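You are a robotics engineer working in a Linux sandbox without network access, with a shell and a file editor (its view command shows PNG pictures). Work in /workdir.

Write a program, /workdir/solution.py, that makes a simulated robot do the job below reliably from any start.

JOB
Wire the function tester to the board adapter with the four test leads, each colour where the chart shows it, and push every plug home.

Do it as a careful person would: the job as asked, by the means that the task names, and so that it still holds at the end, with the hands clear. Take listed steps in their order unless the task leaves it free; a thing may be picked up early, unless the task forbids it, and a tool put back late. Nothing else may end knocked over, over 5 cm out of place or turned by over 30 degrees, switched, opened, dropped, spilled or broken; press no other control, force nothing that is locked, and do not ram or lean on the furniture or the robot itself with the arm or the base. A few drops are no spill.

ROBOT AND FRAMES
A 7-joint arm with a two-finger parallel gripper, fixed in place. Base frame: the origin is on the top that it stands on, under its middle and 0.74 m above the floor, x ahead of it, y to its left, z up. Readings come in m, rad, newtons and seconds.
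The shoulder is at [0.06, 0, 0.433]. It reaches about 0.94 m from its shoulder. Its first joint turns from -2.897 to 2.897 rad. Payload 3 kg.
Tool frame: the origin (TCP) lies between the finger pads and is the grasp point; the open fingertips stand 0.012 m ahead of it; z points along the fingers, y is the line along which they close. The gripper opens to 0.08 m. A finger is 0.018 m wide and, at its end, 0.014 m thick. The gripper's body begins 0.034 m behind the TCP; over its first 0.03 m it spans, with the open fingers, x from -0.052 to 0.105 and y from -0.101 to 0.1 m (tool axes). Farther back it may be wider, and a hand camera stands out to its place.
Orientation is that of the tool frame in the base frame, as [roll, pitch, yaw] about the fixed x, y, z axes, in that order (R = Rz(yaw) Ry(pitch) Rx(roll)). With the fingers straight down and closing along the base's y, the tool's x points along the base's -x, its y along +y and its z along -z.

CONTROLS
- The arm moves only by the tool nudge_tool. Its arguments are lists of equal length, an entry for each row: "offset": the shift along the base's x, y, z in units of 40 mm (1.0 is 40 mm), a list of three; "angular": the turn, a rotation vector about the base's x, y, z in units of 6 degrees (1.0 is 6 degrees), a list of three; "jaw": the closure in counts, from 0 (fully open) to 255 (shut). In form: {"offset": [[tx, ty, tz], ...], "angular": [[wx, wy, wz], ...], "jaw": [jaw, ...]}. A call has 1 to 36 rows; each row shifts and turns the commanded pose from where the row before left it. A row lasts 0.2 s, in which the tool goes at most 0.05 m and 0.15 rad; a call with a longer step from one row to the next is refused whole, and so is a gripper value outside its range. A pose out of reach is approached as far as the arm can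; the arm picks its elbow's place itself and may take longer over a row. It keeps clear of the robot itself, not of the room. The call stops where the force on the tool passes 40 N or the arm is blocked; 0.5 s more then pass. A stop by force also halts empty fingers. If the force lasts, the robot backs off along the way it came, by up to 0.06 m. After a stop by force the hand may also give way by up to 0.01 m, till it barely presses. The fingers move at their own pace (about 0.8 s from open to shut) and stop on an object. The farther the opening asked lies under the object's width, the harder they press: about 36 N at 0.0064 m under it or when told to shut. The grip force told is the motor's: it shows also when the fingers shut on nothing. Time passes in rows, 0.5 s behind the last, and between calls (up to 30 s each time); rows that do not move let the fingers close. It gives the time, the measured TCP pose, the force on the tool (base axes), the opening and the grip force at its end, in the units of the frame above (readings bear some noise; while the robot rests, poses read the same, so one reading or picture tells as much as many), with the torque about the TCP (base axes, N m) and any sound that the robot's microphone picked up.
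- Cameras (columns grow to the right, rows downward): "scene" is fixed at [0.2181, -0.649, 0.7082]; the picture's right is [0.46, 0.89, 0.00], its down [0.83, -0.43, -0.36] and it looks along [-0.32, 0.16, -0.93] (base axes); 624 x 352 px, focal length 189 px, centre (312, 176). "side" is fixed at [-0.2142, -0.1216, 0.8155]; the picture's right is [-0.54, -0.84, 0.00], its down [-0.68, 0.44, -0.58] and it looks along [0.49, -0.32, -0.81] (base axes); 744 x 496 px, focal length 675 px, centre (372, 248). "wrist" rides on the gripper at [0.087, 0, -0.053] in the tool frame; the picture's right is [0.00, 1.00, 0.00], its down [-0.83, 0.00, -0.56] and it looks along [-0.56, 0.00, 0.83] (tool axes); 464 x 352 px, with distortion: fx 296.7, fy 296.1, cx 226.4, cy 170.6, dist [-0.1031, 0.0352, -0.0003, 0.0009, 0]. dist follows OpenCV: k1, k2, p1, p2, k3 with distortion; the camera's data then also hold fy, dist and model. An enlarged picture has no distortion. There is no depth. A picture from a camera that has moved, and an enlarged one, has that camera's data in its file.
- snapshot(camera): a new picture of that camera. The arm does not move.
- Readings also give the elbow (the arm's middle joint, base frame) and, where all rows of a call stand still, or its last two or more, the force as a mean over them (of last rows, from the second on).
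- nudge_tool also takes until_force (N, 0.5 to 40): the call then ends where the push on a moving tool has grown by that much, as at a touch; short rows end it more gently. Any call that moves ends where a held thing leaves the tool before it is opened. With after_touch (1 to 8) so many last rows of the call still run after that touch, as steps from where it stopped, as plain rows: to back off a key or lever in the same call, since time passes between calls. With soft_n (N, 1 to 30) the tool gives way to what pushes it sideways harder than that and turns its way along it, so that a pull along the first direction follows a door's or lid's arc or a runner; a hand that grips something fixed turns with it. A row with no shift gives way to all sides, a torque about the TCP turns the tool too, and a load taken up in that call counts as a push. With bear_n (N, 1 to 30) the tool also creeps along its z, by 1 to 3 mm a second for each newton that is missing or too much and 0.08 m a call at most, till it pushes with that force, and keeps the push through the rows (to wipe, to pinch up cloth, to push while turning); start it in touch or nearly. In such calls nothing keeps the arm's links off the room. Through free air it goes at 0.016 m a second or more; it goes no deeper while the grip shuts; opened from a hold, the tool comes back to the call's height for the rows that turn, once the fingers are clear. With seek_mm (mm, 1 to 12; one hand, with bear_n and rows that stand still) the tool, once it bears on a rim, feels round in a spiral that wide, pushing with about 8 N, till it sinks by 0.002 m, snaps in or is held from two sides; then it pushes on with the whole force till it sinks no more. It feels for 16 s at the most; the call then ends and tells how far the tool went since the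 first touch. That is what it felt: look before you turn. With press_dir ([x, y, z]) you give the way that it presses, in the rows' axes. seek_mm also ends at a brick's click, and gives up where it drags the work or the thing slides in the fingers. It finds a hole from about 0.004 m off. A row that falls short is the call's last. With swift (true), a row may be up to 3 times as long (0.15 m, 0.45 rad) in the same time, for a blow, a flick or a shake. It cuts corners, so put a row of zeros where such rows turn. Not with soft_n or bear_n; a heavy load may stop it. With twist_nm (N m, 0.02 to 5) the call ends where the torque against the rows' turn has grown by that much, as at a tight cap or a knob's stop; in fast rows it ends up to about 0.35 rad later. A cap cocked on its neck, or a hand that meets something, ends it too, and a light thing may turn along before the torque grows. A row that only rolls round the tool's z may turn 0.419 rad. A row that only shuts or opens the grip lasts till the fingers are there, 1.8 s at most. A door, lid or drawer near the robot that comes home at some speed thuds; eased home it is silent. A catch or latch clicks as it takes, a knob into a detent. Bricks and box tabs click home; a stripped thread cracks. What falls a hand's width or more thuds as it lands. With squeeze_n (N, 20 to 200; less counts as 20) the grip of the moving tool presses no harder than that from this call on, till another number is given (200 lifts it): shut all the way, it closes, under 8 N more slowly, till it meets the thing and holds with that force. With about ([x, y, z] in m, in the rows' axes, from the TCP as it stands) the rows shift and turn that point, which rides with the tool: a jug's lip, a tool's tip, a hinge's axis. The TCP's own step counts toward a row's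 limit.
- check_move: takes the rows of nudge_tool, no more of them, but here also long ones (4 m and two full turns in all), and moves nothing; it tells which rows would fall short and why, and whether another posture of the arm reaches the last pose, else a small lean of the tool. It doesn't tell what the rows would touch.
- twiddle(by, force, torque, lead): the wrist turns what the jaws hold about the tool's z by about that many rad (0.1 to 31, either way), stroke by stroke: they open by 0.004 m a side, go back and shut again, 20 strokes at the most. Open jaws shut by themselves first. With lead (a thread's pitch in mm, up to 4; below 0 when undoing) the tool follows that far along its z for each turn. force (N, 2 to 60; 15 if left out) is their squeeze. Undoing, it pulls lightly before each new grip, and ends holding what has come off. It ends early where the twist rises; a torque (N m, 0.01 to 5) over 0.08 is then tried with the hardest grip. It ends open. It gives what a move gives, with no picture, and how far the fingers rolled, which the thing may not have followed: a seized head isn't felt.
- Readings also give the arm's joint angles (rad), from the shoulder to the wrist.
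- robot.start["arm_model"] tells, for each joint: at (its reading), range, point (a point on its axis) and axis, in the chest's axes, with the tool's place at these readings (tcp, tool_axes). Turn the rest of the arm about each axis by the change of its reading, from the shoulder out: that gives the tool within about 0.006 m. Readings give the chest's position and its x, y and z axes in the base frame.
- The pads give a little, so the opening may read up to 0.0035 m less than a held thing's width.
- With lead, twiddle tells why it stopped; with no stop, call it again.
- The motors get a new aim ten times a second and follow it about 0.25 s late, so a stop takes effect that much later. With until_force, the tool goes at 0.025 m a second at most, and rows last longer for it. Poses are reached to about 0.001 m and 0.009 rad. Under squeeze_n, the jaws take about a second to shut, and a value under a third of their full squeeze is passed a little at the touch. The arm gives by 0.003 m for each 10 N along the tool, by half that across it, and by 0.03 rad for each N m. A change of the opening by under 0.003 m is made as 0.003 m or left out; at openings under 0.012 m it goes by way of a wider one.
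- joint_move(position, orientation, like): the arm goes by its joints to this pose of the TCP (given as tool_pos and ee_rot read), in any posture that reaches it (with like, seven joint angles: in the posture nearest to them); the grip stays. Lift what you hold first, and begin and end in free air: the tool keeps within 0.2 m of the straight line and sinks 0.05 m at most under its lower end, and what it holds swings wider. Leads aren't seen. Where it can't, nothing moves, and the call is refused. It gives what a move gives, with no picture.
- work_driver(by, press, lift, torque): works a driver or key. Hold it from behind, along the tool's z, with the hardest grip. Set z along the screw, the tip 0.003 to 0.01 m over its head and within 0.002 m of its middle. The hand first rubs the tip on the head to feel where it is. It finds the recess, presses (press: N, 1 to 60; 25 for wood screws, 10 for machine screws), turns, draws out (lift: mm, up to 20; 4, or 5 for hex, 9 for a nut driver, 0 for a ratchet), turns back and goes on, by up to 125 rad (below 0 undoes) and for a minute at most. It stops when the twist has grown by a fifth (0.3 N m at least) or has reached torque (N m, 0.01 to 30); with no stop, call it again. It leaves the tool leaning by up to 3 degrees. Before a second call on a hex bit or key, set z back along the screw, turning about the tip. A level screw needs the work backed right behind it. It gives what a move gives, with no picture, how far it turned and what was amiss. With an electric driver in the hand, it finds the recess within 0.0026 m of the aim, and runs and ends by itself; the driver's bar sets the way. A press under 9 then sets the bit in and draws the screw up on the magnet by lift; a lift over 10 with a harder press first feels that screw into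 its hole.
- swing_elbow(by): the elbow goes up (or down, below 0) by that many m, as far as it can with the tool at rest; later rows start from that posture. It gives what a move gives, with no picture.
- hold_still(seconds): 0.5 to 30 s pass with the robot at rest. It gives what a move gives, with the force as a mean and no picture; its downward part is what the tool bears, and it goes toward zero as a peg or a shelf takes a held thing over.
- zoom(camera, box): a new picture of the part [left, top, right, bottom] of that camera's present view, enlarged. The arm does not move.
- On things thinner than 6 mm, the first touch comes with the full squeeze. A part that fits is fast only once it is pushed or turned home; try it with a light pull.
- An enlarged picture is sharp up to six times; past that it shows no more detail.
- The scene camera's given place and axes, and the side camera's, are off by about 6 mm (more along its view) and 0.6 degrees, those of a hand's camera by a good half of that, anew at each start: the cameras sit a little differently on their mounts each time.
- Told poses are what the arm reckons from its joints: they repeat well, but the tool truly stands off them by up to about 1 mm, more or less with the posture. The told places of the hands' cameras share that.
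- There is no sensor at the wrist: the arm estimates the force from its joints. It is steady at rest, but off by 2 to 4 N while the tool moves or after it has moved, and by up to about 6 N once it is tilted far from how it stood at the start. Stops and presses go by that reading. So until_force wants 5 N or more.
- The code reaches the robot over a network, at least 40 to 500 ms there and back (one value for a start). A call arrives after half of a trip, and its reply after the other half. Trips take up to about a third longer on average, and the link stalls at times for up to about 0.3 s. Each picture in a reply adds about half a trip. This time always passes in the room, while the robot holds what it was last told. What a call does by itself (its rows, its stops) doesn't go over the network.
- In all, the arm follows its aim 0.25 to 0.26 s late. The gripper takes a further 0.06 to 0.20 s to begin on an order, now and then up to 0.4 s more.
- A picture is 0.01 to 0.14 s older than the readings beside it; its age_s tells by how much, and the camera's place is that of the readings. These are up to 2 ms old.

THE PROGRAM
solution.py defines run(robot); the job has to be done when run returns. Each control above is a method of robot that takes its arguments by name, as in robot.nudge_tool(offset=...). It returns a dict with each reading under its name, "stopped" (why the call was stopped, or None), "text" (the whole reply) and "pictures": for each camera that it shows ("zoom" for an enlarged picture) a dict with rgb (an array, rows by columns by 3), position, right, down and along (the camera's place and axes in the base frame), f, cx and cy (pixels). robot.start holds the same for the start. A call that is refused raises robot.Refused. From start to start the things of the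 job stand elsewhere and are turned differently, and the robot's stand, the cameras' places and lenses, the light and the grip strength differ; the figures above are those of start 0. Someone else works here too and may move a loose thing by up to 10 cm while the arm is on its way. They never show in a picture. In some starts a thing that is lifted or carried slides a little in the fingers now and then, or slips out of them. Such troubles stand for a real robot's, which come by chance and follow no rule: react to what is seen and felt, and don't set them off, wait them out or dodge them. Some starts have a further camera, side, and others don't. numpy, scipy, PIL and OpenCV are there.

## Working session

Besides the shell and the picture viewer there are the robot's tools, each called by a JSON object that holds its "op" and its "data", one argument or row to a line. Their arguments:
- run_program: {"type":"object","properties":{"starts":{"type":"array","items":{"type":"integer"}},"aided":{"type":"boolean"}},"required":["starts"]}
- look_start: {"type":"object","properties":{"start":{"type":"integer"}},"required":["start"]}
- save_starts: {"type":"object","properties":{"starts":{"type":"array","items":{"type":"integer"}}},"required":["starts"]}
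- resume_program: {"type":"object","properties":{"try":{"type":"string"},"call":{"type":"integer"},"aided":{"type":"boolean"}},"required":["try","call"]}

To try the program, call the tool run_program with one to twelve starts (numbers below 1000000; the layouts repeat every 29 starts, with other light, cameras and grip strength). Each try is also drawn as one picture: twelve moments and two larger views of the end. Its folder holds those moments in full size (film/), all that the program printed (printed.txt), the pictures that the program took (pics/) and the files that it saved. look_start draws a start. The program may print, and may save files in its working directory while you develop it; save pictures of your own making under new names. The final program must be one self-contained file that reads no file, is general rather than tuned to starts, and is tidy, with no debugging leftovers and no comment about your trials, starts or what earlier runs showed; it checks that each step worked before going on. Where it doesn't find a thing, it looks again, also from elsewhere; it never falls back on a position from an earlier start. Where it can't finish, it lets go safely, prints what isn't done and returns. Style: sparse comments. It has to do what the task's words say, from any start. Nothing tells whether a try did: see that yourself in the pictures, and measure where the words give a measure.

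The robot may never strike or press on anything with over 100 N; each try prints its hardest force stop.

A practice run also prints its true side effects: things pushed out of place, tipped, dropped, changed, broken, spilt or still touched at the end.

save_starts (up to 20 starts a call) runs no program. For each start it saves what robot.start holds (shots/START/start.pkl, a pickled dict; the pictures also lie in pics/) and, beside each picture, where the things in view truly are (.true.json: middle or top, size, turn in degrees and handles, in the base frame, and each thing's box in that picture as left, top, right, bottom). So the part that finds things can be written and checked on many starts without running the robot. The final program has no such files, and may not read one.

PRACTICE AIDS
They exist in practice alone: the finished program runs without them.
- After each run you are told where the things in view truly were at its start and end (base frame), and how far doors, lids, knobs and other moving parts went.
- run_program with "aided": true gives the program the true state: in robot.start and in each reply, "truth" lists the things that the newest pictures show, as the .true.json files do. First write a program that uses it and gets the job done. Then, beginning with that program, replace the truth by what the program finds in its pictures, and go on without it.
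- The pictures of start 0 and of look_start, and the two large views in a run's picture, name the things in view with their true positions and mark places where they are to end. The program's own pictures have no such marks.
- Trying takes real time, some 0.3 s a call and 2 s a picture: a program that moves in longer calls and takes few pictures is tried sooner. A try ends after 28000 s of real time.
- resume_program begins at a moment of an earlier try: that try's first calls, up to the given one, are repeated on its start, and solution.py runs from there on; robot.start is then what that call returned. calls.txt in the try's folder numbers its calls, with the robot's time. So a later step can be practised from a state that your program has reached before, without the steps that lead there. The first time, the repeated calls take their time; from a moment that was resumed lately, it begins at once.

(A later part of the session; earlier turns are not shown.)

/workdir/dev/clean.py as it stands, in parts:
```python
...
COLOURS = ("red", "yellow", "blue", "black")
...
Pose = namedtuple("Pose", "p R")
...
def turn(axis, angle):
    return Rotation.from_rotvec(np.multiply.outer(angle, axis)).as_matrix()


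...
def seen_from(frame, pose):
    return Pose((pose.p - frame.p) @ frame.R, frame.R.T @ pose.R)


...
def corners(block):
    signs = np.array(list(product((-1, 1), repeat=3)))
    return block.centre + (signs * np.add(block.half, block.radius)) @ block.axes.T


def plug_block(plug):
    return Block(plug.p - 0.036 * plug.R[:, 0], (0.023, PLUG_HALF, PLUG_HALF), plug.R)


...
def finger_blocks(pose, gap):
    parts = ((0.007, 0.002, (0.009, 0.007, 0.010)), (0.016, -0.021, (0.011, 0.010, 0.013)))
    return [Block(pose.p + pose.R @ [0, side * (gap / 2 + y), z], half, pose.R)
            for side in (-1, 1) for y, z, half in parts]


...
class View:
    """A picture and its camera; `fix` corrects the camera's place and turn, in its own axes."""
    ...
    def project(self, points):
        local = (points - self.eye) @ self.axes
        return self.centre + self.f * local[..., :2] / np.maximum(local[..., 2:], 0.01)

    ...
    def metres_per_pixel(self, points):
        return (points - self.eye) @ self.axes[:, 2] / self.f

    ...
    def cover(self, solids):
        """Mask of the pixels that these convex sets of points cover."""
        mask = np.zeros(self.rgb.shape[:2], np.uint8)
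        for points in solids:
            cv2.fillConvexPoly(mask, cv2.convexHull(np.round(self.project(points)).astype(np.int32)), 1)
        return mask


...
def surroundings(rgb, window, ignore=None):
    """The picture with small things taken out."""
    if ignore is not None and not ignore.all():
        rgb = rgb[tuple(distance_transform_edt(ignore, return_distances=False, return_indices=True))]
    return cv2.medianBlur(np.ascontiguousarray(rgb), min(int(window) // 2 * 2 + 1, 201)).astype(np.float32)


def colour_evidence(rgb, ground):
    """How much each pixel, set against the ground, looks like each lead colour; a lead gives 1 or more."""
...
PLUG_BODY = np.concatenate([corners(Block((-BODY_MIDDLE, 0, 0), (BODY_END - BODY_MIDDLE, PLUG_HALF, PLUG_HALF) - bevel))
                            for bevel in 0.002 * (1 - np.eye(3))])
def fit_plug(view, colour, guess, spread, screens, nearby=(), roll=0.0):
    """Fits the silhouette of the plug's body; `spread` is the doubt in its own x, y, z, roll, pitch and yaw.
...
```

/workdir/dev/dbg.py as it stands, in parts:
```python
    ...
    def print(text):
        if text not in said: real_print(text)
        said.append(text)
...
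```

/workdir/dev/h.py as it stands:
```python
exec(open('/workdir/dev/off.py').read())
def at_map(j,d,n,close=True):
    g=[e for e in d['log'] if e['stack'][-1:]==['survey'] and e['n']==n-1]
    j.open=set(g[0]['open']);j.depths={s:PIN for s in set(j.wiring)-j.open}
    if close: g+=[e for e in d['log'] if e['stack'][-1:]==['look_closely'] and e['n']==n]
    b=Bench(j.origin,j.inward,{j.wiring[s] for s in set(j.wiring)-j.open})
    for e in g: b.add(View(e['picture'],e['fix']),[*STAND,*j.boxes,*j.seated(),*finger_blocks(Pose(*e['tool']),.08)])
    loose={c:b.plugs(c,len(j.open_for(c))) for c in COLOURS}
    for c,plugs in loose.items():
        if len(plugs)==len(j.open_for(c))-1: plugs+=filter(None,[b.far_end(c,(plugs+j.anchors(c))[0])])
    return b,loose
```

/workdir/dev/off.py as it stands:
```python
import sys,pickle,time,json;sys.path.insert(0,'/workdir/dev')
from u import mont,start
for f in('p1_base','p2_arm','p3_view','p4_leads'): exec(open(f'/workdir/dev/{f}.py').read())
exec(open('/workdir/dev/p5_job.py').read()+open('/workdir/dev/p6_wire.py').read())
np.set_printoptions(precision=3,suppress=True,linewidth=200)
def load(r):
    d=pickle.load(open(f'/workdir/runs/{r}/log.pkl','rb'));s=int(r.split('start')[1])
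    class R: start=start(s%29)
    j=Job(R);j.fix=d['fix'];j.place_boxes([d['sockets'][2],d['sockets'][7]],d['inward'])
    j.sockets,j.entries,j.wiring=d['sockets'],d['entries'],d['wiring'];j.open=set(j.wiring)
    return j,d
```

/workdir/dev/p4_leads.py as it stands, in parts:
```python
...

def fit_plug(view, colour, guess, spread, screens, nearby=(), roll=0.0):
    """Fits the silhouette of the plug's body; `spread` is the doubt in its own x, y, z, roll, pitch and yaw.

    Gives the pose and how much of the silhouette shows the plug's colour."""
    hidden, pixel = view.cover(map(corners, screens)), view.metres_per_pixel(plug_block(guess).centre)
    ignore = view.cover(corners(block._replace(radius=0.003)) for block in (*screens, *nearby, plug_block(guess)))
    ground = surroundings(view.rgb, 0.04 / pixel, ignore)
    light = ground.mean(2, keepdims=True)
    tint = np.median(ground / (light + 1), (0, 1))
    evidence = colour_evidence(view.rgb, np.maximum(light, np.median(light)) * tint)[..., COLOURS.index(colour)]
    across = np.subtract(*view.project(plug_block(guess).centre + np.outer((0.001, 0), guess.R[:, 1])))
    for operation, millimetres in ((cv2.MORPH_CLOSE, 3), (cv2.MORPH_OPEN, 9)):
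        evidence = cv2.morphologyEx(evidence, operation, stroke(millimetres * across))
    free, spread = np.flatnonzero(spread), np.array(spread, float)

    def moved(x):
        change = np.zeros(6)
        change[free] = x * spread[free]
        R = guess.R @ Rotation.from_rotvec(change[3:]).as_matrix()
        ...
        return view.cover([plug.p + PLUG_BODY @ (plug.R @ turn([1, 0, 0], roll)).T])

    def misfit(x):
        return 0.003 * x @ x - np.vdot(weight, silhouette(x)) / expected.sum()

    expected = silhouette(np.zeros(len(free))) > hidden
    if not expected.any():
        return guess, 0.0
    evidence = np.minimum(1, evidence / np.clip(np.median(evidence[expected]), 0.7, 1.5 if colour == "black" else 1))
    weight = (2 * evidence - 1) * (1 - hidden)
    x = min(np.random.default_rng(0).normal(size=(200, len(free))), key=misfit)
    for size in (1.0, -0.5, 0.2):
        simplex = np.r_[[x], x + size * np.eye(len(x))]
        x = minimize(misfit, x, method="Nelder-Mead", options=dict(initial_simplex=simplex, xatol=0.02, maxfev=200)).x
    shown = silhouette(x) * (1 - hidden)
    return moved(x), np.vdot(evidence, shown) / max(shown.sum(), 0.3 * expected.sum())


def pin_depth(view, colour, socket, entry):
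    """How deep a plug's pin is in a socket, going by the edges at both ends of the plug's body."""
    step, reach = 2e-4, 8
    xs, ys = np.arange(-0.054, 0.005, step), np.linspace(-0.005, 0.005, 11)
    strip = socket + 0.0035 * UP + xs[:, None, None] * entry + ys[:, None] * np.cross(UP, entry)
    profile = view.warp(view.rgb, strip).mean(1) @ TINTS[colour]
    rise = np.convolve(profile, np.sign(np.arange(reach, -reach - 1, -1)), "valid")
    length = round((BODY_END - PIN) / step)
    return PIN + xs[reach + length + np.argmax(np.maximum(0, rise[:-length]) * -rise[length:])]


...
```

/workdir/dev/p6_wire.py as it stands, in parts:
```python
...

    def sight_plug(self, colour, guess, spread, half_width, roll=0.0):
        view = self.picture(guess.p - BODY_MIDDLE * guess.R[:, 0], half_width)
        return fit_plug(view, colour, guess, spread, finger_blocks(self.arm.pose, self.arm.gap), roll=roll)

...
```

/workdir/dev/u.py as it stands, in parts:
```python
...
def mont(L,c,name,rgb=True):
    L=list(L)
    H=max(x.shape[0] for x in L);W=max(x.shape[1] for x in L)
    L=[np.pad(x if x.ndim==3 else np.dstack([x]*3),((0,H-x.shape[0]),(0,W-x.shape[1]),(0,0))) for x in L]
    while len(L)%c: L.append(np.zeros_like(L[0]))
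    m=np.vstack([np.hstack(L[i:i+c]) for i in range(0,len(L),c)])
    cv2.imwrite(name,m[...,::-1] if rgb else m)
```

```bash
cd /workdir/dev && cat u.py | head -30; cat > t42.py <<'P'
exec(open('/workdir/dev/h.py').read())
L=[]
for a in sys.argv[1:]:
    run,k=a.split(':'); j,d=load(run); e=d['log'][int(k)]
    v=View(e['picture'],e['fix']); c,g=e['args'][0],Pose(*e['args'][1]); tool=Pose(*e['tool'])
    plug,match=fit_plug(v,c,g,e['args'][2],finger_blocks(tool,e['gap']),roll=e['args'][4])
    im=np.ascontiguousarray(v.rgb).copy()
    for p,col in ((g,(255,255,255)),(plug,(0,255,0))):
        pts=v.project(p.p+PLUG_BODY@(p.R@turn([1,0,0],e['args'][4])).T)
        cv2.polylines(im,[cv2.convexHull(np.round(pts).astype(np.int32))],True,col,1)
        cv2.circle(im,tuple(np.round(v.project(p.p[None])[0]).astype(int)),3,col,-1)
    s=seen_from(g,plug); print(a,c,np.round(s.p*1000,1),'pitch',round(s.R[2,0],3),round(match,2),im.shape)
    L.append(cv2.resize(im,(560,425)))
mont(L,3,'/workdir/v/a.png')
P
python t42.py 032_start127:40 032_start129:31 033_start141:67 033_start139:40 033_start139:113 033_start148:65 032_start127:59
```

```text
import pickle, json, glob, numpy as np, cv2
def start(s): return pickle.load(open(f'/workdir/shots/{s}/start.pkl','rb'))
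def loadpic(path):
    p=json.load(open(path.replace('.png','.json')))
    for k in('position','right','down','along'): p[k]=np.array(p[k])
    p['rgb']=cv2.imread(path)[...,::-1].copy()
    return p
def proj(p,X):
    d=np.asarray(X,float)-p['position']
    x,y,z=d@p['right'],d@p['down'],d@p['along']
    z=np.where(z>1e-3,z,np.nan);x=x/z;y=y/z
    if p.get('dist') is not None:
        k1,k2,p1,p2,k3=p['dist'];r=x*x+y*y;s=1+k1*r+k2*r*r+k3*r**3
        x,y=x*s+2*p1*x*y+p2*(r+2*x*x),y*s+p1*(r+2*y*y)+2*p2*x*y
    return np.stack([p['f']*x+p['cx'],p.get('fy',p['f'])*y+p['cy']],-1)
def rect(p,o,a,b,w,h,res):
    i,j=np.meshgrid(np.arange(w),np.arange(h))
    X=np.array(o)+res*(i[...,None]*np.array(a)+j[...,None]*np.array(b))
    uv=np.nan_to_num(proj(p,X),nan=-99).astype(np.float32)
    return cv2.remap(p['rgb'],uv[...,0]-.5,uv[...,1]-.5,cv2.INTER_CUBIC)
def mont(L,c,name,rgb=True):
    L=list(L)
    H=max(x.shape[0] for x in L);W=max(x.shape[1] for x in L)
    L=[np.pad(x if x.ndim==3 else np.dstack([x]*3),((0,H-x.shape[0]),(0,W-x.shape[1]),(0,0))) for x in L]
    while len(L)%c: L.append(np.zeros_like(L[0]))
    m=np.vstack([np.hstack(L[i:i+c]) for i in range(0,len(L),c)])
    cv2.imwrite(name,m[...,::-1] if rgb else m)
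032_start127:40 blue [ 0.5  0.3 -6.5] pitch -0.146 0.91 (354, 464, 3)
032_start129:31 blue [-0.4 -0.6 -6.7] pitch -0.172 0.92 (354, 464, 3)
033_start141:67 blue [ 0.7  0.2 -6.3] pitch -0.146 0.91 (354, 464, 3)
033_start139:40 blue [ 1.1  3.1 -4.1] pitch -0.119 0.85 (354, 464, 3)
033_start139:113 blue [-0.5  0.2 -7.2] pitch -0.182 0.94 (354, 464, 3)
033_start148:65 blue [-7.5 -1.5  7.7] pitch 0.293 0.9 (354, 464, 3)
032_start127:59 red [-4.  -0.4  2. ] pitch 0.081 0.9 (354, 464, 3)
```

View /workdir/v/a.png

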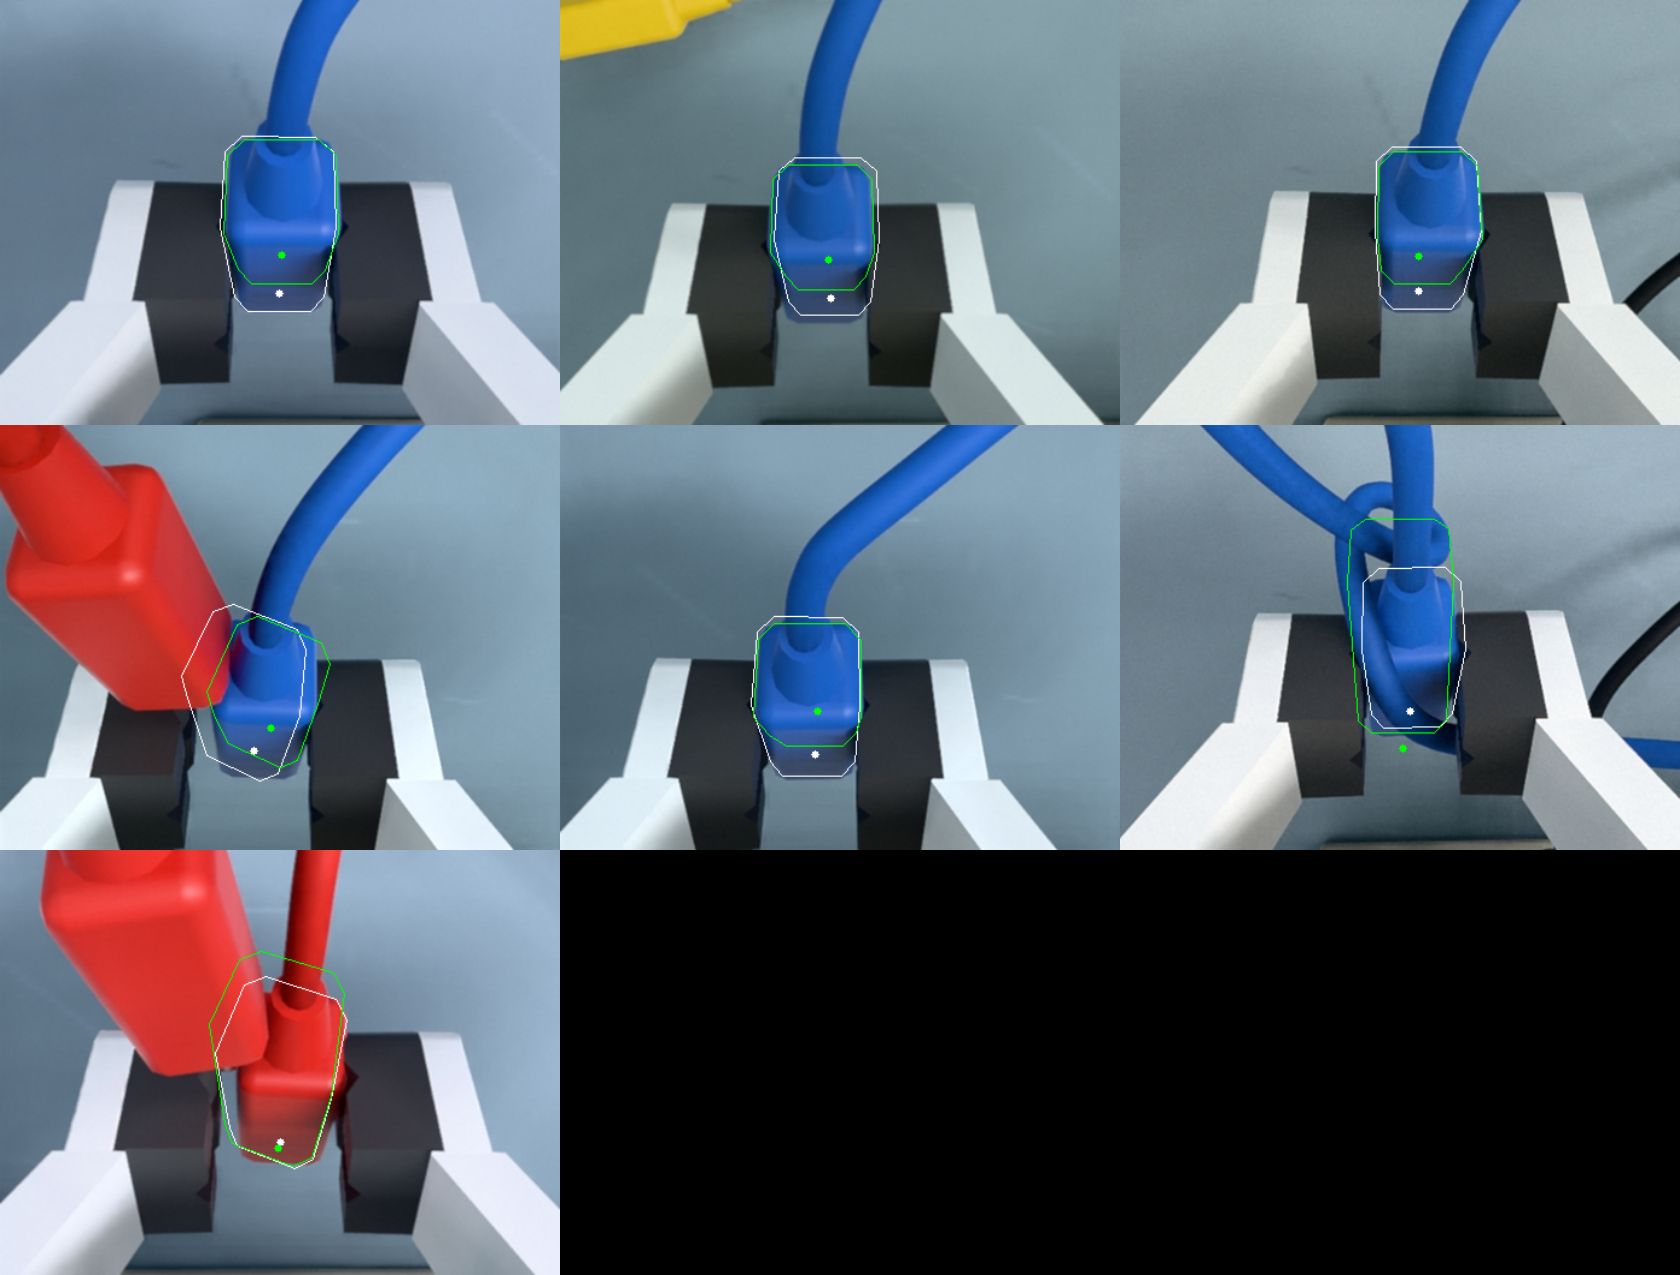

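```bash
cd /workdir/dev && cat > t43.py <<'P'
exec(open('/workdir/dev/h.py').read())
import glob
D=[]
for r in sorted(glob.glob('../runs/029_*')+glob.glob('../runs/032_*')+glob.glob('../runs/033_*')):
    d=pickle.load(open(r+'/log.pkl','rb'))
    for k,e in enumerate(d['log']):
        if 'in_hand' in e['stack']: D.append(dict(e,name=f'{r[9:]}:{k}'))
pickle.dump(D,open('/tmp/inhand.pkl','wb')); print(len(D))
P
python t43.py; cat > t44.py <<'P'
exec(open('/workdir/dev/h.py').read())
D=pickle.load(open('/tmp/inhand.pkl','rb'))
def one(e):
    v=View(e['picture'],e['fix']); c,g=e['args'][0],Pose(*e['args'][1]); tool=Pose(*e['tool'])
    plug,match=fit_plug(v,c,g,e['args'][2],finger_blocks(tool,e['gap']),roll=e['args'][4])
    s=seen_from(g,plug); return [*(s.p*1000),s.R[2,0],match,e['gap']*1000]
from multiprocessing import Pool
with Pool(6) as p: R=np.array(p.map(one,D))
np.save('/tmp/inhand.npy',R)
for c in COLOURS:
    m=np.array([e['args'][0]==c for e in D]); print(c,m.sum(),'x',np.percentile(R[m,0],[2,10,50,90,98]).round(1),'z',np.percentile(R[m,2],[2,10,50,90,98]).round(1),'match',np.percentile(R[m,4],[0,10,50]).round(2))
for e,r in zip(D,R):
    if abs(r[2]-np.median(R[:,2]))>2.5 or r[4]<.8 or r[5]>12.9: print(e['name'],e['args'][0],r.round(2))
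P
python t44.py
```

```text
321
red 75 x [-1.9 -0.8  0.1  1.   2.3] z [-1.5 -0.7  0.1  1.8  3.3] match [0.9  0.95 0.98]
yellow 80 x [-2.  -0.4  0.3  1.1  2.3] z [-1.5 -1.1 -0.2  1.8  4.5] match [0.9  0.94 0.98]
blue 89 x [-1.2 -0.4  0.4  1.5  2.2] z [-8.4 -7.1 -0.6  0.5  0.9] match [0.83 0.88 0.94]
black 77 x [-0.8 -0.4  0.3  1.3  1.6] z [-1.2 -0.8 -0.2  0.5  2.3] match [0.81 0.93 0.96]
29_start104:37 blue [-0.55 -0.22 -7.76 -0.2   0.94 12.2 ]
29_start104:43 blue [-1.13  0.03 -7.53 -0.21  0.94 12.2 ]
29_start104:60 blue [-1.06 -0.11 -7.05 -0.19  0.93 12.2 ]
29_start109:75 blue [ 1.28 -0.   -8.38 -0.24  0.95 12.3 ]
29_start109:99 blue [ 0.25  0.16 -8.03 -0.19  0.93 12.5 ]
29_start109:109 blue [ 0.18 -0.16 -8.29 -0.18  0.94 12.3 ]
29_start112:100 red [ 0.41  0.62  2.6  -0.03  0.99 12.4 ]
29_start114:23 red [ 1.93  0.35  4.69 -0.01  0.99 12.2 ]
29_start117:73 yellow [ 0.71  0.41  2.48  0.11  0.98 12.2 ]
29_start119:52 blue [ 0.11  0.44 -9.24 -0.23  0.94 12.1 ]
29_start119:60 blue [ 0.39  0.23 -8.35 -0.26  0.97 12.2 ]
29_start119:101 blue [ 1.35 -0.09 -6.69 -0.23  0.96 12.2 ]
29_start99:45 blue [ 0.27  0.16 -3.25 -0.1   0.87 12.2 ]
32_start127:40 blue [ 0.49  0.34 -6.48 -0.15  0.91 12.2 ]
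32_start127:51 blue [ 0.15 -0.27 -4.93 -0.13  0.9  12.2 ]
32_start127:59 red [-3.98 -0.43  2.05  0.08  0.9  15.4 ]
32_start127:71 red [-1.17 -0.18 -3.69 -0.22  0.99 12.4 ]
32_start127:121 black [ 0.51  0.26 -1.31 -0.12  0.89 16.2 ]
32_start127:132 black [-4.63 -0.57 -2.35 -0.2   0.94 15.7 ]
32_start128:27 red [-1.71 -0.01  2.97  0.04  0.99 12.2 ]
32_start128:33 red [-0.95 -0.06  3.51  0.06  0.99 12.2 ]
32_start128:79 black [ 1.32  0.21  2.4   0.03  0.96 12.2 ]
32_start129:31 blue [-0.37 -0.56 -6.65 -0.17  0.92 12.1 ]
32_start130:178 yellow [-3.37 -0.24  3.78 -0.16  0.98 12.4 ]
32_start130:193 red [-1.99 -0.69  2.54  0.03  0.99 12.2 ]
32_start130:208 yellow [-1.42 -0.38  5.56 -0.11  0.97 12.4 ]
32_start130:235 yellow [ 0.36 -0.09  3.01 -0.18  0.99 12.4 ]
32_start130:253 black [-0.94 -1.08  8.28  0.    0.81 16.3 ]
32_start131:67 blue [ 0.35 -0.18 -2.84 -0.06  0.88 11.9 ]
33_start133:36 yellow [-1.76 -0.18  3.37  0.12  0.99 12.2 ]
33_start133:42 yellow [ 0.11 -0.21  9.5   0.21  0.99 12.3 ]
33_start138:53 blue [ 0.21 -0.81 -3.16 -0.1   0.89 12.2 ]
33_start139:40 blue [ 1.06  3.1  -4.06 -0.12  0.85 15.8 ]
33_start139:46 blue [-0.46  0.3  -7.51 -0.22  0.97 12.2 ]
33_start139:56 blue [-1.07  0.28 -2.98 -0.18  0.97 12.2 ]
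33_start139:107 blue [-0.35  0.28 -6.56 -0.2   0.96 12.2 ]
33_start139:113 blue [-0.54  0.21 -7.21 -0.18  0.94 12.2 ]
33_start139:119 blue [-0.43  0.34 -6.57 -0.18  0.95 12.2 ]
33_start139:140 yellow [-0.12  0.23 -1.24 -0.09  0.9  17.2 ]
33_start141:67 blue [ 0.67  0.2  -6.29 -0.15  0.91 12.  ]
33_start141:73 blue [ 0.21  0.75 -4.02 -0.11  0.87 12.  ]
33_start143:23 red [ 3.1   0.2   2.88 -0.02  0.99 12.2 ]
33_start143:51 blue [ 0.75  1.02 -3.09 -0.06  0.83 12.2 ]
33_start148:65 blue [-7.53 -1.53  7.75  0.29  0.9  12.2 ]
33_start148:99 blue [-0.03 -0.26 -3.65 -0.11  0.9  12.2 ]
```

```bash
cd /workdir/dev && cat > t45.py <<'P'
exec(open('/workdir/dev/h.py').read())
D={e['name']:e for e in pickle.load(open('/tmp/inhand.pkl','rb'))}
L=[]
for n in sys.argv[1:]:
    e=D[n]; view=View(e['picture'],e['fix']); c,guess=e['args'][0],Pose(*e['args'][1]); screens=finger_blocks(Pose(*e['tool']),e['gap'])
    pixel=view.metres_per_pixel(plug_block(guess).centre)
    ignore = view.cover(corners(block._replace(radius=0.003)) for block in (*screens, plug_block(guess)))
    ground = surroundings(view.rgb, 0.04 / pixel, ignore)
    light = ground.mean(2, keepdims=True); tint = np.median(ground / (light + 1), (0, 1))
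    ev = colour_evidence(view.rgb, np.maximum(light, np.median(light)) * tint)[..., COLOURS.index(c)]
    u,v=view.project(plug_block(guess).centre[None])[0].astype(int)
    print(n,tint.round(2),np.median(light).round(),ev[v-30:v+130:10,u].round(2))
    a=view.rgb[60:354,110:350].copy(); b=cv2.applyColorMap((np.clip(ev,0,1)*255).astype(np.uint8),cv2.COLORMAP_JET)[60:354,110:350,::-1]
    L+= [a,b]
mont(L,6,'/workdir/v/a.png')
P
python t45.py 29_start104:37 29_start109:75 29_start119:52 32_start127:40 33_start139:56 33_start141:73 33_start133:42 32_start127:71 29_start114:23
```

```text
29_start104:37 [0.8  0.99 1.19] 107.0 [1.43 1.48 1.44 1.43 1.13 1.4  0.83 0.7  0.53 0.49 0.39 0.   0.   0.   0.   0.  ]
29_start109:75 [0.86 1.03 1.09] 121.0 [1.51 1.28 1.25 1.31 1.29 1.2  1.14 0.58 0.43 0.37 0.3  0.21 0.   0.01 0.   0.  ]
29_start119:52 [0.84 1.02 1.12] 127.0 [1.4  1.28 1.28 1.28 1.05 1.22 0.72 0.61 0.46 0.36 0.3  0.   0.01 0.   0.01 0.01]
32_start127:40 [0.83 1.   1.15] 128.0 [1.3  1.3  1.31 1.33 0.82 1.3  0.87 0.75 0.59 0.52 0.41 0.01 0.   0.   0.   0.  ]
33_start139:56 [0.82 1.02 1.14] 126.0 [1.53 1.48 1.47 1.46 1.37 1.3  1.19 0.86 0.85 1.16 0.67 0.   0.   0.   0.   0.  ]
33_start141:73 [0.87 1.02 1.08] 114.0 [1.44 1.43 1.48 1.44 0.92 1.31 0.83 0.69 0.58 0.52 0.45 0.   0.   0.   0.   0.01]
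33_start133:42 [0.87 1.02 1.09] 114.0 [2.18 2.31 2.22 1.63 1.39 2.07 2.08 1.93 2.04 1.82 1.69 1.65 1.57 1.51 0.04 0.  ]
32_start127:71 [0.83 1.   1.15] 126.0 [1.5  1.52 1.56 1.61 1.61 1.63 1.51 1.31 1.25 1.   1.46 0.   0.   0.   0.   0.  ]
29_start114:23 [0.8  1.02 1.16] 120.0 [1.84 1.92 1.91 1.77 1.67 1.63 1.61 1.65 1.25 1.52 1.28 1.18 1.03 1.   0.   0.  ]
```

View /workdir/v/a.png

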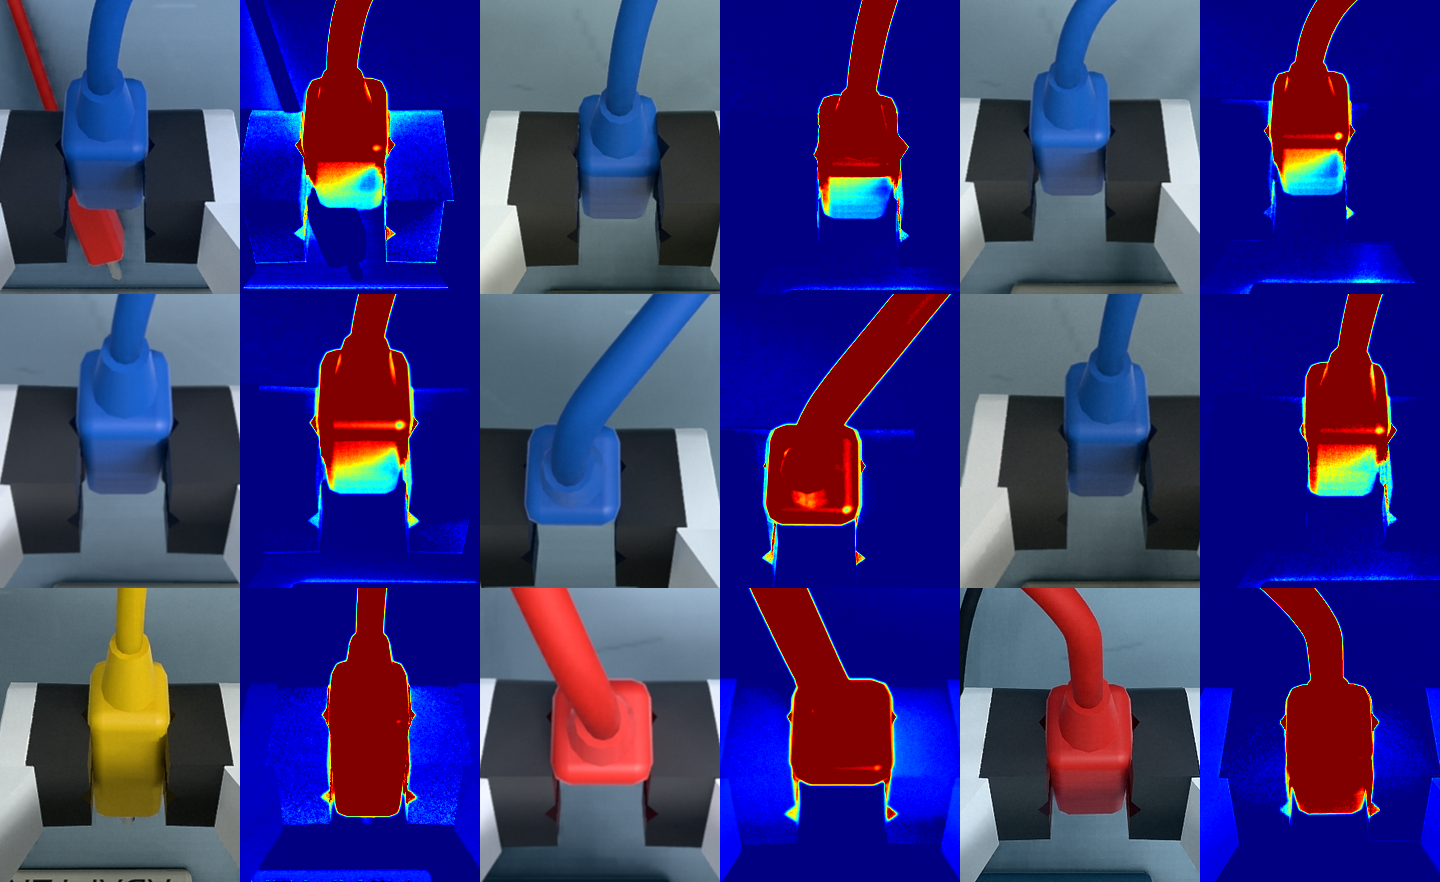

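```bash
cd /workdir/dev && cat > t46.py <<'P'
exec(open('/workdir/dev/h.py').read())
import glob,inspect
src=open('/workdir/dev/p4_leads.py').read(); src=src[src.index('def fit_plug'):src.index('def pin_depth')]
F={}
for lv in (1,.55,.45,.36):
    exec(src.replace('def fit_plug','def f').replace('0.7, 1.5 if colour == "black" else 1)',f'min(.7,{lv}),{lv})')); F[lv]=f
D=[]
for r in sorted(glob.glob('../runs/029_*')+glob.glob('../runs/032_*')+glob.glob('../runs/033_*')):
    d=pickle.load(open(r+'/log.pkl','rb'))
    D+=[dict(e,name=f'{r[9:]}:{k}') for k,e in enumerate(d['log']) if 'sight_plug' in e['stack'] and e['args'][0]=='blue']
def one(e):
    v=View(e['picture'],e['fix']); c,g=e['args'][0],Pose(*e['args'][1]); tool=Pose(*e['tool']); o=[]
    for f in F.values():
        plug,match=f(v,c,g,e['args'][2],finger_blocks(tool,e['gap']),roll=(e['args']+[0])[4])
        s=seen_from(g,plug); o.append([*(s.p*1000),s.R[2,0],s.R[1,0],match])
    return o
from multiprocessing import Pool
with Pool(6) as p: R=np.array(p.map(one,D))
h=np.array(['in_hand' in e['stack'] for e in D]); q=[0,2,10,50,90,98,100]
for i,lv in enumerate(F):
    print(lv,'hand x',np.percentile(R[h,i,0],q).round(1),'z',np.percentile(R[h,i,2],q).round(1),'m',np.percentile(R[h,i,5],[0,10]).round(2))
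    print(lv,'   bench x',np.percentile(R[~h,i,0],q).round(1),'y',np.percentile(R[~h,i,1],q).round(1),'yaw',np.percentile(R[~h,i,4],q).round(2))
for e,r,hh in zip(D,R,h):
    if hh and abs(r[2:,2]).max()>2.2: print(e['name'],r[:,2].round(1),r[:,3].round(2))
P
python t46.py
```

```text
Still running in the background as job /tmp/bash_jobs.1000/748a31bdca79 (pid 11265).
```

```bash
cat /tmp/bash_jobs.1000/748a31bdca79/std*; nproc; uptime
```

```text
1 hand x [-7.5 -1.2 -0.4  0.4  1.5  2.2  3.1] z [-9.2 -8.4 -7.1 -0.6  0.5  0.9  7.7] m [0.83 0.88]
1    bench x [-3.7 -3.4 -2.8 -0.5  2.1  3.8  5. ] y [-4.4 -1.8 -0.5  1.5  3.1  3.7  5.2] yaw [-0.08 -0.05 -0.02  0.02  0.06  0.07  0.1 ]
0.55 hand x [-18.7  -1.7  -0.6   0.2   1.    1.9   2.5] z [-6.2 -4.9 -1.3  0.1  0.9  1.5 12.5] m [0.86 0.94]
0.55    bench x [-6.7 -4.7 -3.7 -1.5  1.6  2.9  4.6] y [-4.4 -1.6 -0.6  1.5  3.4  5.2  5.4] yaw [-0.09 -0.04 -0.01  0.02  0.08  0.11  0.13]
0.45 hand x [-18.7  -1.3  -0.7   0.1   1.1   2.2   3.1] z [-5.6 -4.5 -0.7  0.2  1.1  1.5 12.7] m [0.83 0.96]
0.45    bench x [-8.5 -5.9 -4.4 -2.1  1.   2.5  4.1] y [-4.  -3.  -0.7  1.6  3.9  5.6  6.6] yaw [-0.08 -0.07 -0.02  0.03  0.1   0.13  0.15]
0.36 hand x [-17.5  -1.2  -0.6   0.1   1.7   3.1   3.9] z [-3.7 -2.1 -0.6  0.3  1.2  1.9 13.4] m [0.83 0.96]
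0.36    bench x [-10.8  -8.   -6.   -3.    0.1   1.7   4.1] y [-6.5 -4.6 -1.1  2.5  4.1  5.8  6.9] yaw [-0.16 -0.09 -0.02  0.06  0.13  0.15  0.16]
29_start119:60 [-8.4 -6.2 -5.6 -3.5] [-0.26 -0.21 -0.2  -0.15]
29_start119:101 [-6.7 -4.7 -4.3 -3.7] [-0.23 -0.22 -0.17 -0.15]
33_start139:46 [-7.5 -5.7 -5.3 -1. ] [-0.22 -0.19 -0.17 -0.06]
33_start139:56 [-3.  -2.6  1.4  2.5] [-0.18 -0.17  0.07  0.14]
33_start139:107 [-6.6 -4.7 -4.1 -1.3] [-0.2  -0.15 -0.13 -0.05]
33_start139:119 [-6.6 -4.2 -3.6 -0.7] [-0.18 -0.13 -0.11 -0.05]
33_start148:65 [ 7.7 12.5 12.7 13.4] [0.29 0.39 0.4  0.45]
2
 21:33:12 up  8:07,  0 users,  load average: 8.89, 10.37, 7.95
```

```bash
cd /workdir/dev && python t45.py 29_start119:60 29_start119:101 33_start139:46 33_start139:107 33_start139:119 33_start139:56
```

```text
29_start119:60 [0.83 1.02 1.12] 110.0 [1.47 1.37 1.4  1.2  1.08 1.04 0.97 1.29 0.4  0.2  0.13 0.   0.   0.   0.01 0.  ]
29_start119:101 [0.83 1.02 1.12] 120.0 [1.51 1.42 1.42 1.4  1.03 1.02 1.   0.96 0.99 0.29 0.11 0.01 0.01 0.01 0.02 0.01]
33_start139:46 [0.82 1.02 1.14] 111.0 [1.5  1.48 1.17 1.29 1.19 1.21 1.07 1.4  0.45 0.23 0.2  0.   0.   0.   0.   0.  ]
33_start139:107 [0.81 1.01 1.15] 127.0 [1.51 1.5  1.25 1.19 1.21 1.12 0.9  1.36 0.53 0.19 0.22 0.   0.   0.   0.   0.  ]
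33_start139:119 [0.82 1.02 1.14] 128.0 [1.39 1.21 1.26 1.3  1.3  1.12 1.19 0.63 0.51 0.19 0.23 0.   0.   0.   0.   0.  ]
33_start139:56 [0.82 1.02 1.14] 126.0 [1.53 1.48 1.47 1.46 1.37 1.3  1.19 0.86 0.85 1.16 0.67 0.   0.   0.   0.   0.  ]
```

View /workdir/v/a.png

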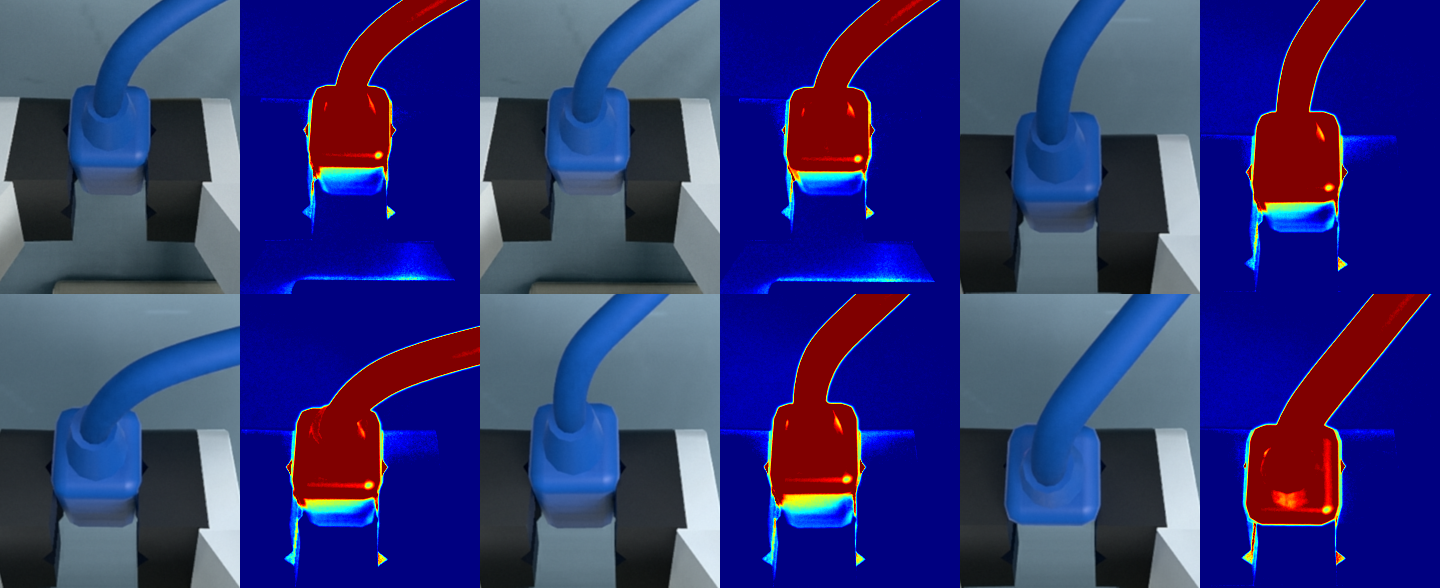

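```bash
cd /workdir/dev && cat > t47.py <<'P'
exec(open('/workdir/dev/h.py').read())
D={e['name']:e for e in pickle.load(open('/tmp/inhand.pkl','rb'))}
np.set_printoptions(precision=2)
for n in sys.argv[1:]:
    e=D[n]; view=View(e['picture'],e['fix']); c,guess=e['args'][0],Pose(*e['args'][1]); screens=finger_blocks(Pose(*e['tool']),e['gap'])
    pixel=view.metres_per_pixel(plug_block(guess).centre)
    ignore = view.cover(corners(block._replace(radius=0.003)) for block in (*screens, plug_block(guess)))
    ground = surroundings(view.rgb, 0.04 / pixel, ignore)
    light = ground.mean(2, keepdims=True); tint = np.median(ground / (light + 1), (0, 1))
    l=np.log((cv2.blur(view.rgb,(9,1))+8.)/(np.maximum(light, np.median(light)) * tint+8))
    u,v=view.project(plug_block(guess).centre[None])[0].astype(int); s=l[v+40:v+130:7,u]
    print(n); print(' g  ',s[:,1]); print(' r-g',s[:,0]-s[:,1]); print(' b-g',s[:,2]-s[:,1])
P
python t47.py 29_start119:60 33_start139:46 29_start109:75 29_start104:37 32_start127:40
```

```text
29_start119:60
 g   [-0.26 -0.17 -0.25 -0.27 -0.26 -0.08 -0.07 -0.08 -0.11 -0.1  -0.14 -0.16 -0.19]
 r-g [-0.84 -0.07 -0.03  0.03  0.05 -0.01  0.   -0.01 -0.01 -0.01 -0.01 -0.01 -0.03]
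 b-g [ 0.55  0.3   0.23  0.15  0.12 -0.   -0.01 -0.01 -0.   -0.   -0.01 -0.01 -0.01]
33_start139:46
 g   [-0.44 -0.34 -0.43 -0.45 -0.43  0.05  0.06  0.02  0.01 -0.   -0.02 -0.05 -0.1 ]
 r-g [-1.02 -0.11 -0.04  0.02  0.04  0.02  0.01  0.01  0.01  0.01 -0.    0.    0.  ]
 b-g [ 0.57  0.32  0.23  0.15  0.15  0.01 -0.01 -0.02 -0.01 -0.01 -0.02 -0.02 -0.02]
29_start109:75
 g   [-0.32 -0.38 -0.41 -0.38 -0.35 -0.35  0.01 -0.08 -0.12 -0.14 -0.17 -0.22 -0.28]
 r-g [-0.15 -0.09 -0.04 -0.02 -0.01  0.01  0.01 -0.01 -0.   -0.01 -0.02 -0.03 -0.02]
 b-g [ 0.36  0.32  0.27  0.27  0.21  0.22  0.   -0.01 -0.01 -0.01 -0.01 -0.02 -0.01]
29_start104:37
 g   [-0.47 -0.48 -0.48 -0.4  -0.39 -0.43 -0.76 -0.88 -0.93 -1.   -1.02 -1.02 -1.02]
 r-g [-0.31 -0.23 -0.16 -0.15 -0.11  0.35  1.36  1.51  1.56  1.63  1.65  1.66  1.66]
 b-g [ 0.38  0.31  0.27  0.28  0.26  0.23 -0.05 -0.09 -0.17 -0.2  -0.25 -0.28 -0.28]
32_start127:40
 g   [-0.4  -0.48 -0.53 -0.46 -0.47 -0.43  0.02  0.04  0.02 -0.01 -0.04 -0.06 -0.08]
 r-g [-0.28 -0.21 -0.13 -0.11 -0.06 -0.04  0.01  0.    0.    0.   -0.   -0.01 -0.  ]
 b-g [ 0.43  0.39  0.34  0.31  0.27  0.26  0.   -0.01 -0.    0.   -0.   -0.01 -0.  ]
```

```bash
cd /workdir/dev && cat > t46.py <<'P'
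exec(open('/workdir/dev/h.py').read())
src=open('/workdir/dev/p4_leads.py').read(); src=src[src.index('def fit_plug'):src.index('def pin_depth')]
A='    across = np.subtract'
V={'gam':'    evidence=np.maximum(0,evidence-.02)**.3\n',
   'bg':'    r,g,b=cv2.split(np.log((view.rgb+np.float32(8))/(np.maximum(light, np.median(light)) * tint+8)).astype(np.float32)); evidence=np.maximum(evidence,(g>-.7)*np.clip((b-g)/.18,0,1))\n',
   'lit':'    evidence=evidence*np.where(view.rgb.mean(2)>.5*np.median(light),5,1).astype(np.float32)\n'}
F={}
for k,v in V.items(): exec(src.replace('def fit_plug','def f').replace(A,v+A)); F[k]=f
D=pickle.load(open('/tmp/inhand.pkl','rb')); R0=np.load('/tmp/inhand.npy')
I=[i for i,e in enumerate(D) if e['args'][0]=='blue' and (R0[i,2]<-2.5 or i%4==0)]
def one(i):
    e=D[i]; v=View(e['picture'],e['fix']); c,g=e['args'][0],Pose(*e['args'][1]); tool=Pose(*e['tool']); o=[]
    for f in F.values():
        plug,match=f(v,c,g,e['args'][2],finger_blocks(tool,e['gap']),roll=(e['args']+[0])[4])
        s=seen_from(g,plug); o.append([*(s.p*1000),s.R[2,0],s.R[1,0],match])
    return o
cv2.setNumThreads(1)
from multiprocessing import Pool
with Pool(2) as p: R=np.array(p.map(one,I))
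for i,r in zip(I,R): print(D[i]['name'],'old',R0[i,[0,2]].round(1),'x',r[:,0].round(1),'z',r[:,2].round(1),r[:,3].round(2))
P
time OMP_NUM_THREADS=1 python t46.py
```

```text
29_start101:29 old [0.4 0.9] x [ 0.8  0.3 -0.2] z [1.4 1.  1.5] [0.05 0.03 0.04]
29_start103:21 old [ 0.6 -1.3] x [-0.   1.5 -1.9] z [-0.  -0.9 -0. ] [ 0.   -0.   -0.02]
29_start104:25 old [0.6 0.2] x [-0.4  0.7 -0.5] z [0.6 0.3 0.6] [0.01 0.01 0.01]
29_start104:37 old [-0.6 -7.8] x [-0.2 -0.9 -0.4] z [0.4 0.6 0.4] [-0.01 -0.01 -0.01]
29_start104:43 old [-1.1 -7.5] x [ 0.3 -0.7  0.4] z [0.1 0.7 0.1] [-0.02 -0.02 -0.02]
29_start104:60 old [-1.1 -7. ] x [-0.5  0.1 -0.1] z [0.9 1.  0.9] [-0.01 -0.   -0.01]
29_start108:31 old [ 0.5 -1.9] x [-0.6 -0.1  0.1] z [-0.2 -0.6 -0.4] [ 0.   -0.01  0.  ]
29_start109:75 old [ 1.3 -8.4] x [0.3 1.7 1.5] z [1.1 0.8 0.9] [-0.04 -0.03 -0.03]
29_start109:99 old [ 0.3 -8. ] x [-0.1  0.1  0. ] z [0.5 0.5 0.5] [-0. -0. -0.]
29_start109:109 old [ 0.2 -8.3] x [ 0.6  0.6 -0.3] z [0.4 0.3 0.4] [0.01 0.01 0.01]
29_start114:68 old [-1.4  0.2] x [-0.8 -2.  -1.3] z [0.5 0.6 0.6] [-0.03 -0.05 -0.04]
29_start119:52 old [ 0.1 -9.2] x [0.5 0.5 0.2] z [0.6 0.6 0.6] [-0.01 -0.01 -0.01]
29_start119:60 old [ 0.4 -8.4] x [ 0.3 -0.2 -0.8] z [-1.4 -1.6 -1.5] [-0.11 -0.12 -0.12]
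29_start119:101 old [ 1.4 -6.7] x [2.3 2.  1.8] z [-1.5 -1.4 -1.5] [-0.1  -0.11 -0.11]
29_start95:37 old [ 0.6 -0.6] x [ 1.2 -0.  -0.4] z [0.3 0.1 0.3] [ 0.02 -0.    0.  ]
29_start99:45 old [ 0.3 -3.3] x [-0.   0.4  0.1] z [1.5 1.1 1.4] [0. 0. 0.]
32_start122:25 old [-0.6 -1.5] x [-0.2  0.1  0.1] z [ 0.1 -0.2 -0.1] [-0.01 -0.01 -0.01]
32_start124:21 old [0.5 0.3] x [-0.2 -0.4  0.5] z [0.5 0.6 0.4] [-0. -0.  0.]
32_start125:17 old [-0.  -0.2] x [0.7 0.4 0.5] z [0.5 0.3 0.6] [-0.   -0.01 -0.  ]
32_start126:21 old [ 0.9 -0.6] x [ 0.1  0.4 -0.2] z [-0.5 -0.4 -0.4] [-0.01 -0.   -0.01]
32_start127:18 old [ 0.4 -0.6] x [-0.3 -0.6 -0.8] z [0.  0.1 0.2] [-0.    0.    0.01]
32_start127:40 old [ 0.5 -6.5] x [ 0.7 -0.3  0.1] z [0.  0.1 0.1] [ 0.01 -0.    0.  ]
32_start127:51 old [ 0.2 -4.9] x [-0.5  0.2 -0.6] z [0.8 0.4 0.8] [-0.01 -0.01 -0.01]
32_start127:140 old [ 0.6 -2.1] x [ 0.1  0.1 -0.2] z [-1.5 -1.8 -1.6] [-0.21 -0.22 -0.22]
32_start129:31 old [-0.4 -6.7] x [-0.3  0.6  0.2] z [1.4 0.6 1.3] [ 0.01 -0.    0.01]
32_start129:45 old [ 2.  -2.4] x [-0.  -0.4 -0.2] z [1.6 0.7 0.7] [0.04 0.02 0.02]
32_start130:35 old [ 0.5 -0.2] x [ 0.1  0.3 -0.3] z [0.3 0.2 0.4] [-0.01 -0.01 -0.01]
32_start131:67 old [ 0.4 -2.8] x [-0.1 -0.1  1.6] z [-0.2 -0.2 -0.3] [-0.   -0.    0.01]
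33_start133:56 old [0.2 0.1] x [-0.   0.2 -0.1] z [0.6 0.1 0.5] [ 0.   -0.01 -0.  ]
33_start137:65 old [ 0.6 -0.1] x [-0.  -0.1 -0.6] z [0.5 0.4 0.4] [ 0.01 -0.   -0.01]
33_start138:53 old [ 0.2 -3.2] x [1.  1.  1.1] z [0.4 0.2 0.5] [-0.   -0.01  0.  ]
33_start139:40 old [ 1.1 -4.1] x [1.5 2.  2.3] z [0.1 0.1 0.5] [-0.01 -0.01  0.01]
33_start139:46 old [-0.5 -7.5] x [1.4 1.  0.3] z [-0.8 -1.3 -1. ] [-0.05 -0.07 -0.07]
33_start139:56 old [-1.1 -3. ] x [-2.7 -0.5 -0.7] z [3.9 2.6 2.9] [0.18 0.13 0.14]
33_start139:107 old [-0.3 -6.6] x [-0.4  0.1 -0.3] z [ 2.  -1.3  1.4] [ 0.1  -0.07  0.08]
33_start139:113 old [-0.5 -7.2] x [-0.8  0.2  0.2] z [0.2 0.1 0. ] [-0.02 -0.01 -0.01]
33_start139:119 old [-0.4 -6.6] x [0.  0.4 0.6] z [-0.4 -0.4 -0.4] [-0.04 -0.04 -0.03]
33_start141:67 old [ 0.7 -6.3] x [-0.1 -0.5  0.4] z [0.5 0.4 0.5] [-0.   -0.01  0.  ]
33_start141:73 old [ 0.2 -4. ] x [0.2 0.  0.2] z [0.2 0.2 0.3] [-0.   -0.01 -0.  ]
33_start143:51 old [ 0.8 -3.1] x [ 0.8 -0.6  0.6] z [-0.6 -0.5 -0.6] [-0.   -0.02 -0.  ]
33_start146:21 old [ 1.6 -0.4] x [-0.   0.3 -2.1] z [0.1 0.  0.3] [-0.   -0.   -0.02]
33_start148:99 old [-0.  -3.6] x [-0.4 -0.2 -0.1] z [0.9 0.9 1. ] [-0. -0.  0.]
real	0m9.930s
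user	0m16.249s
sys	0m0.604s
```

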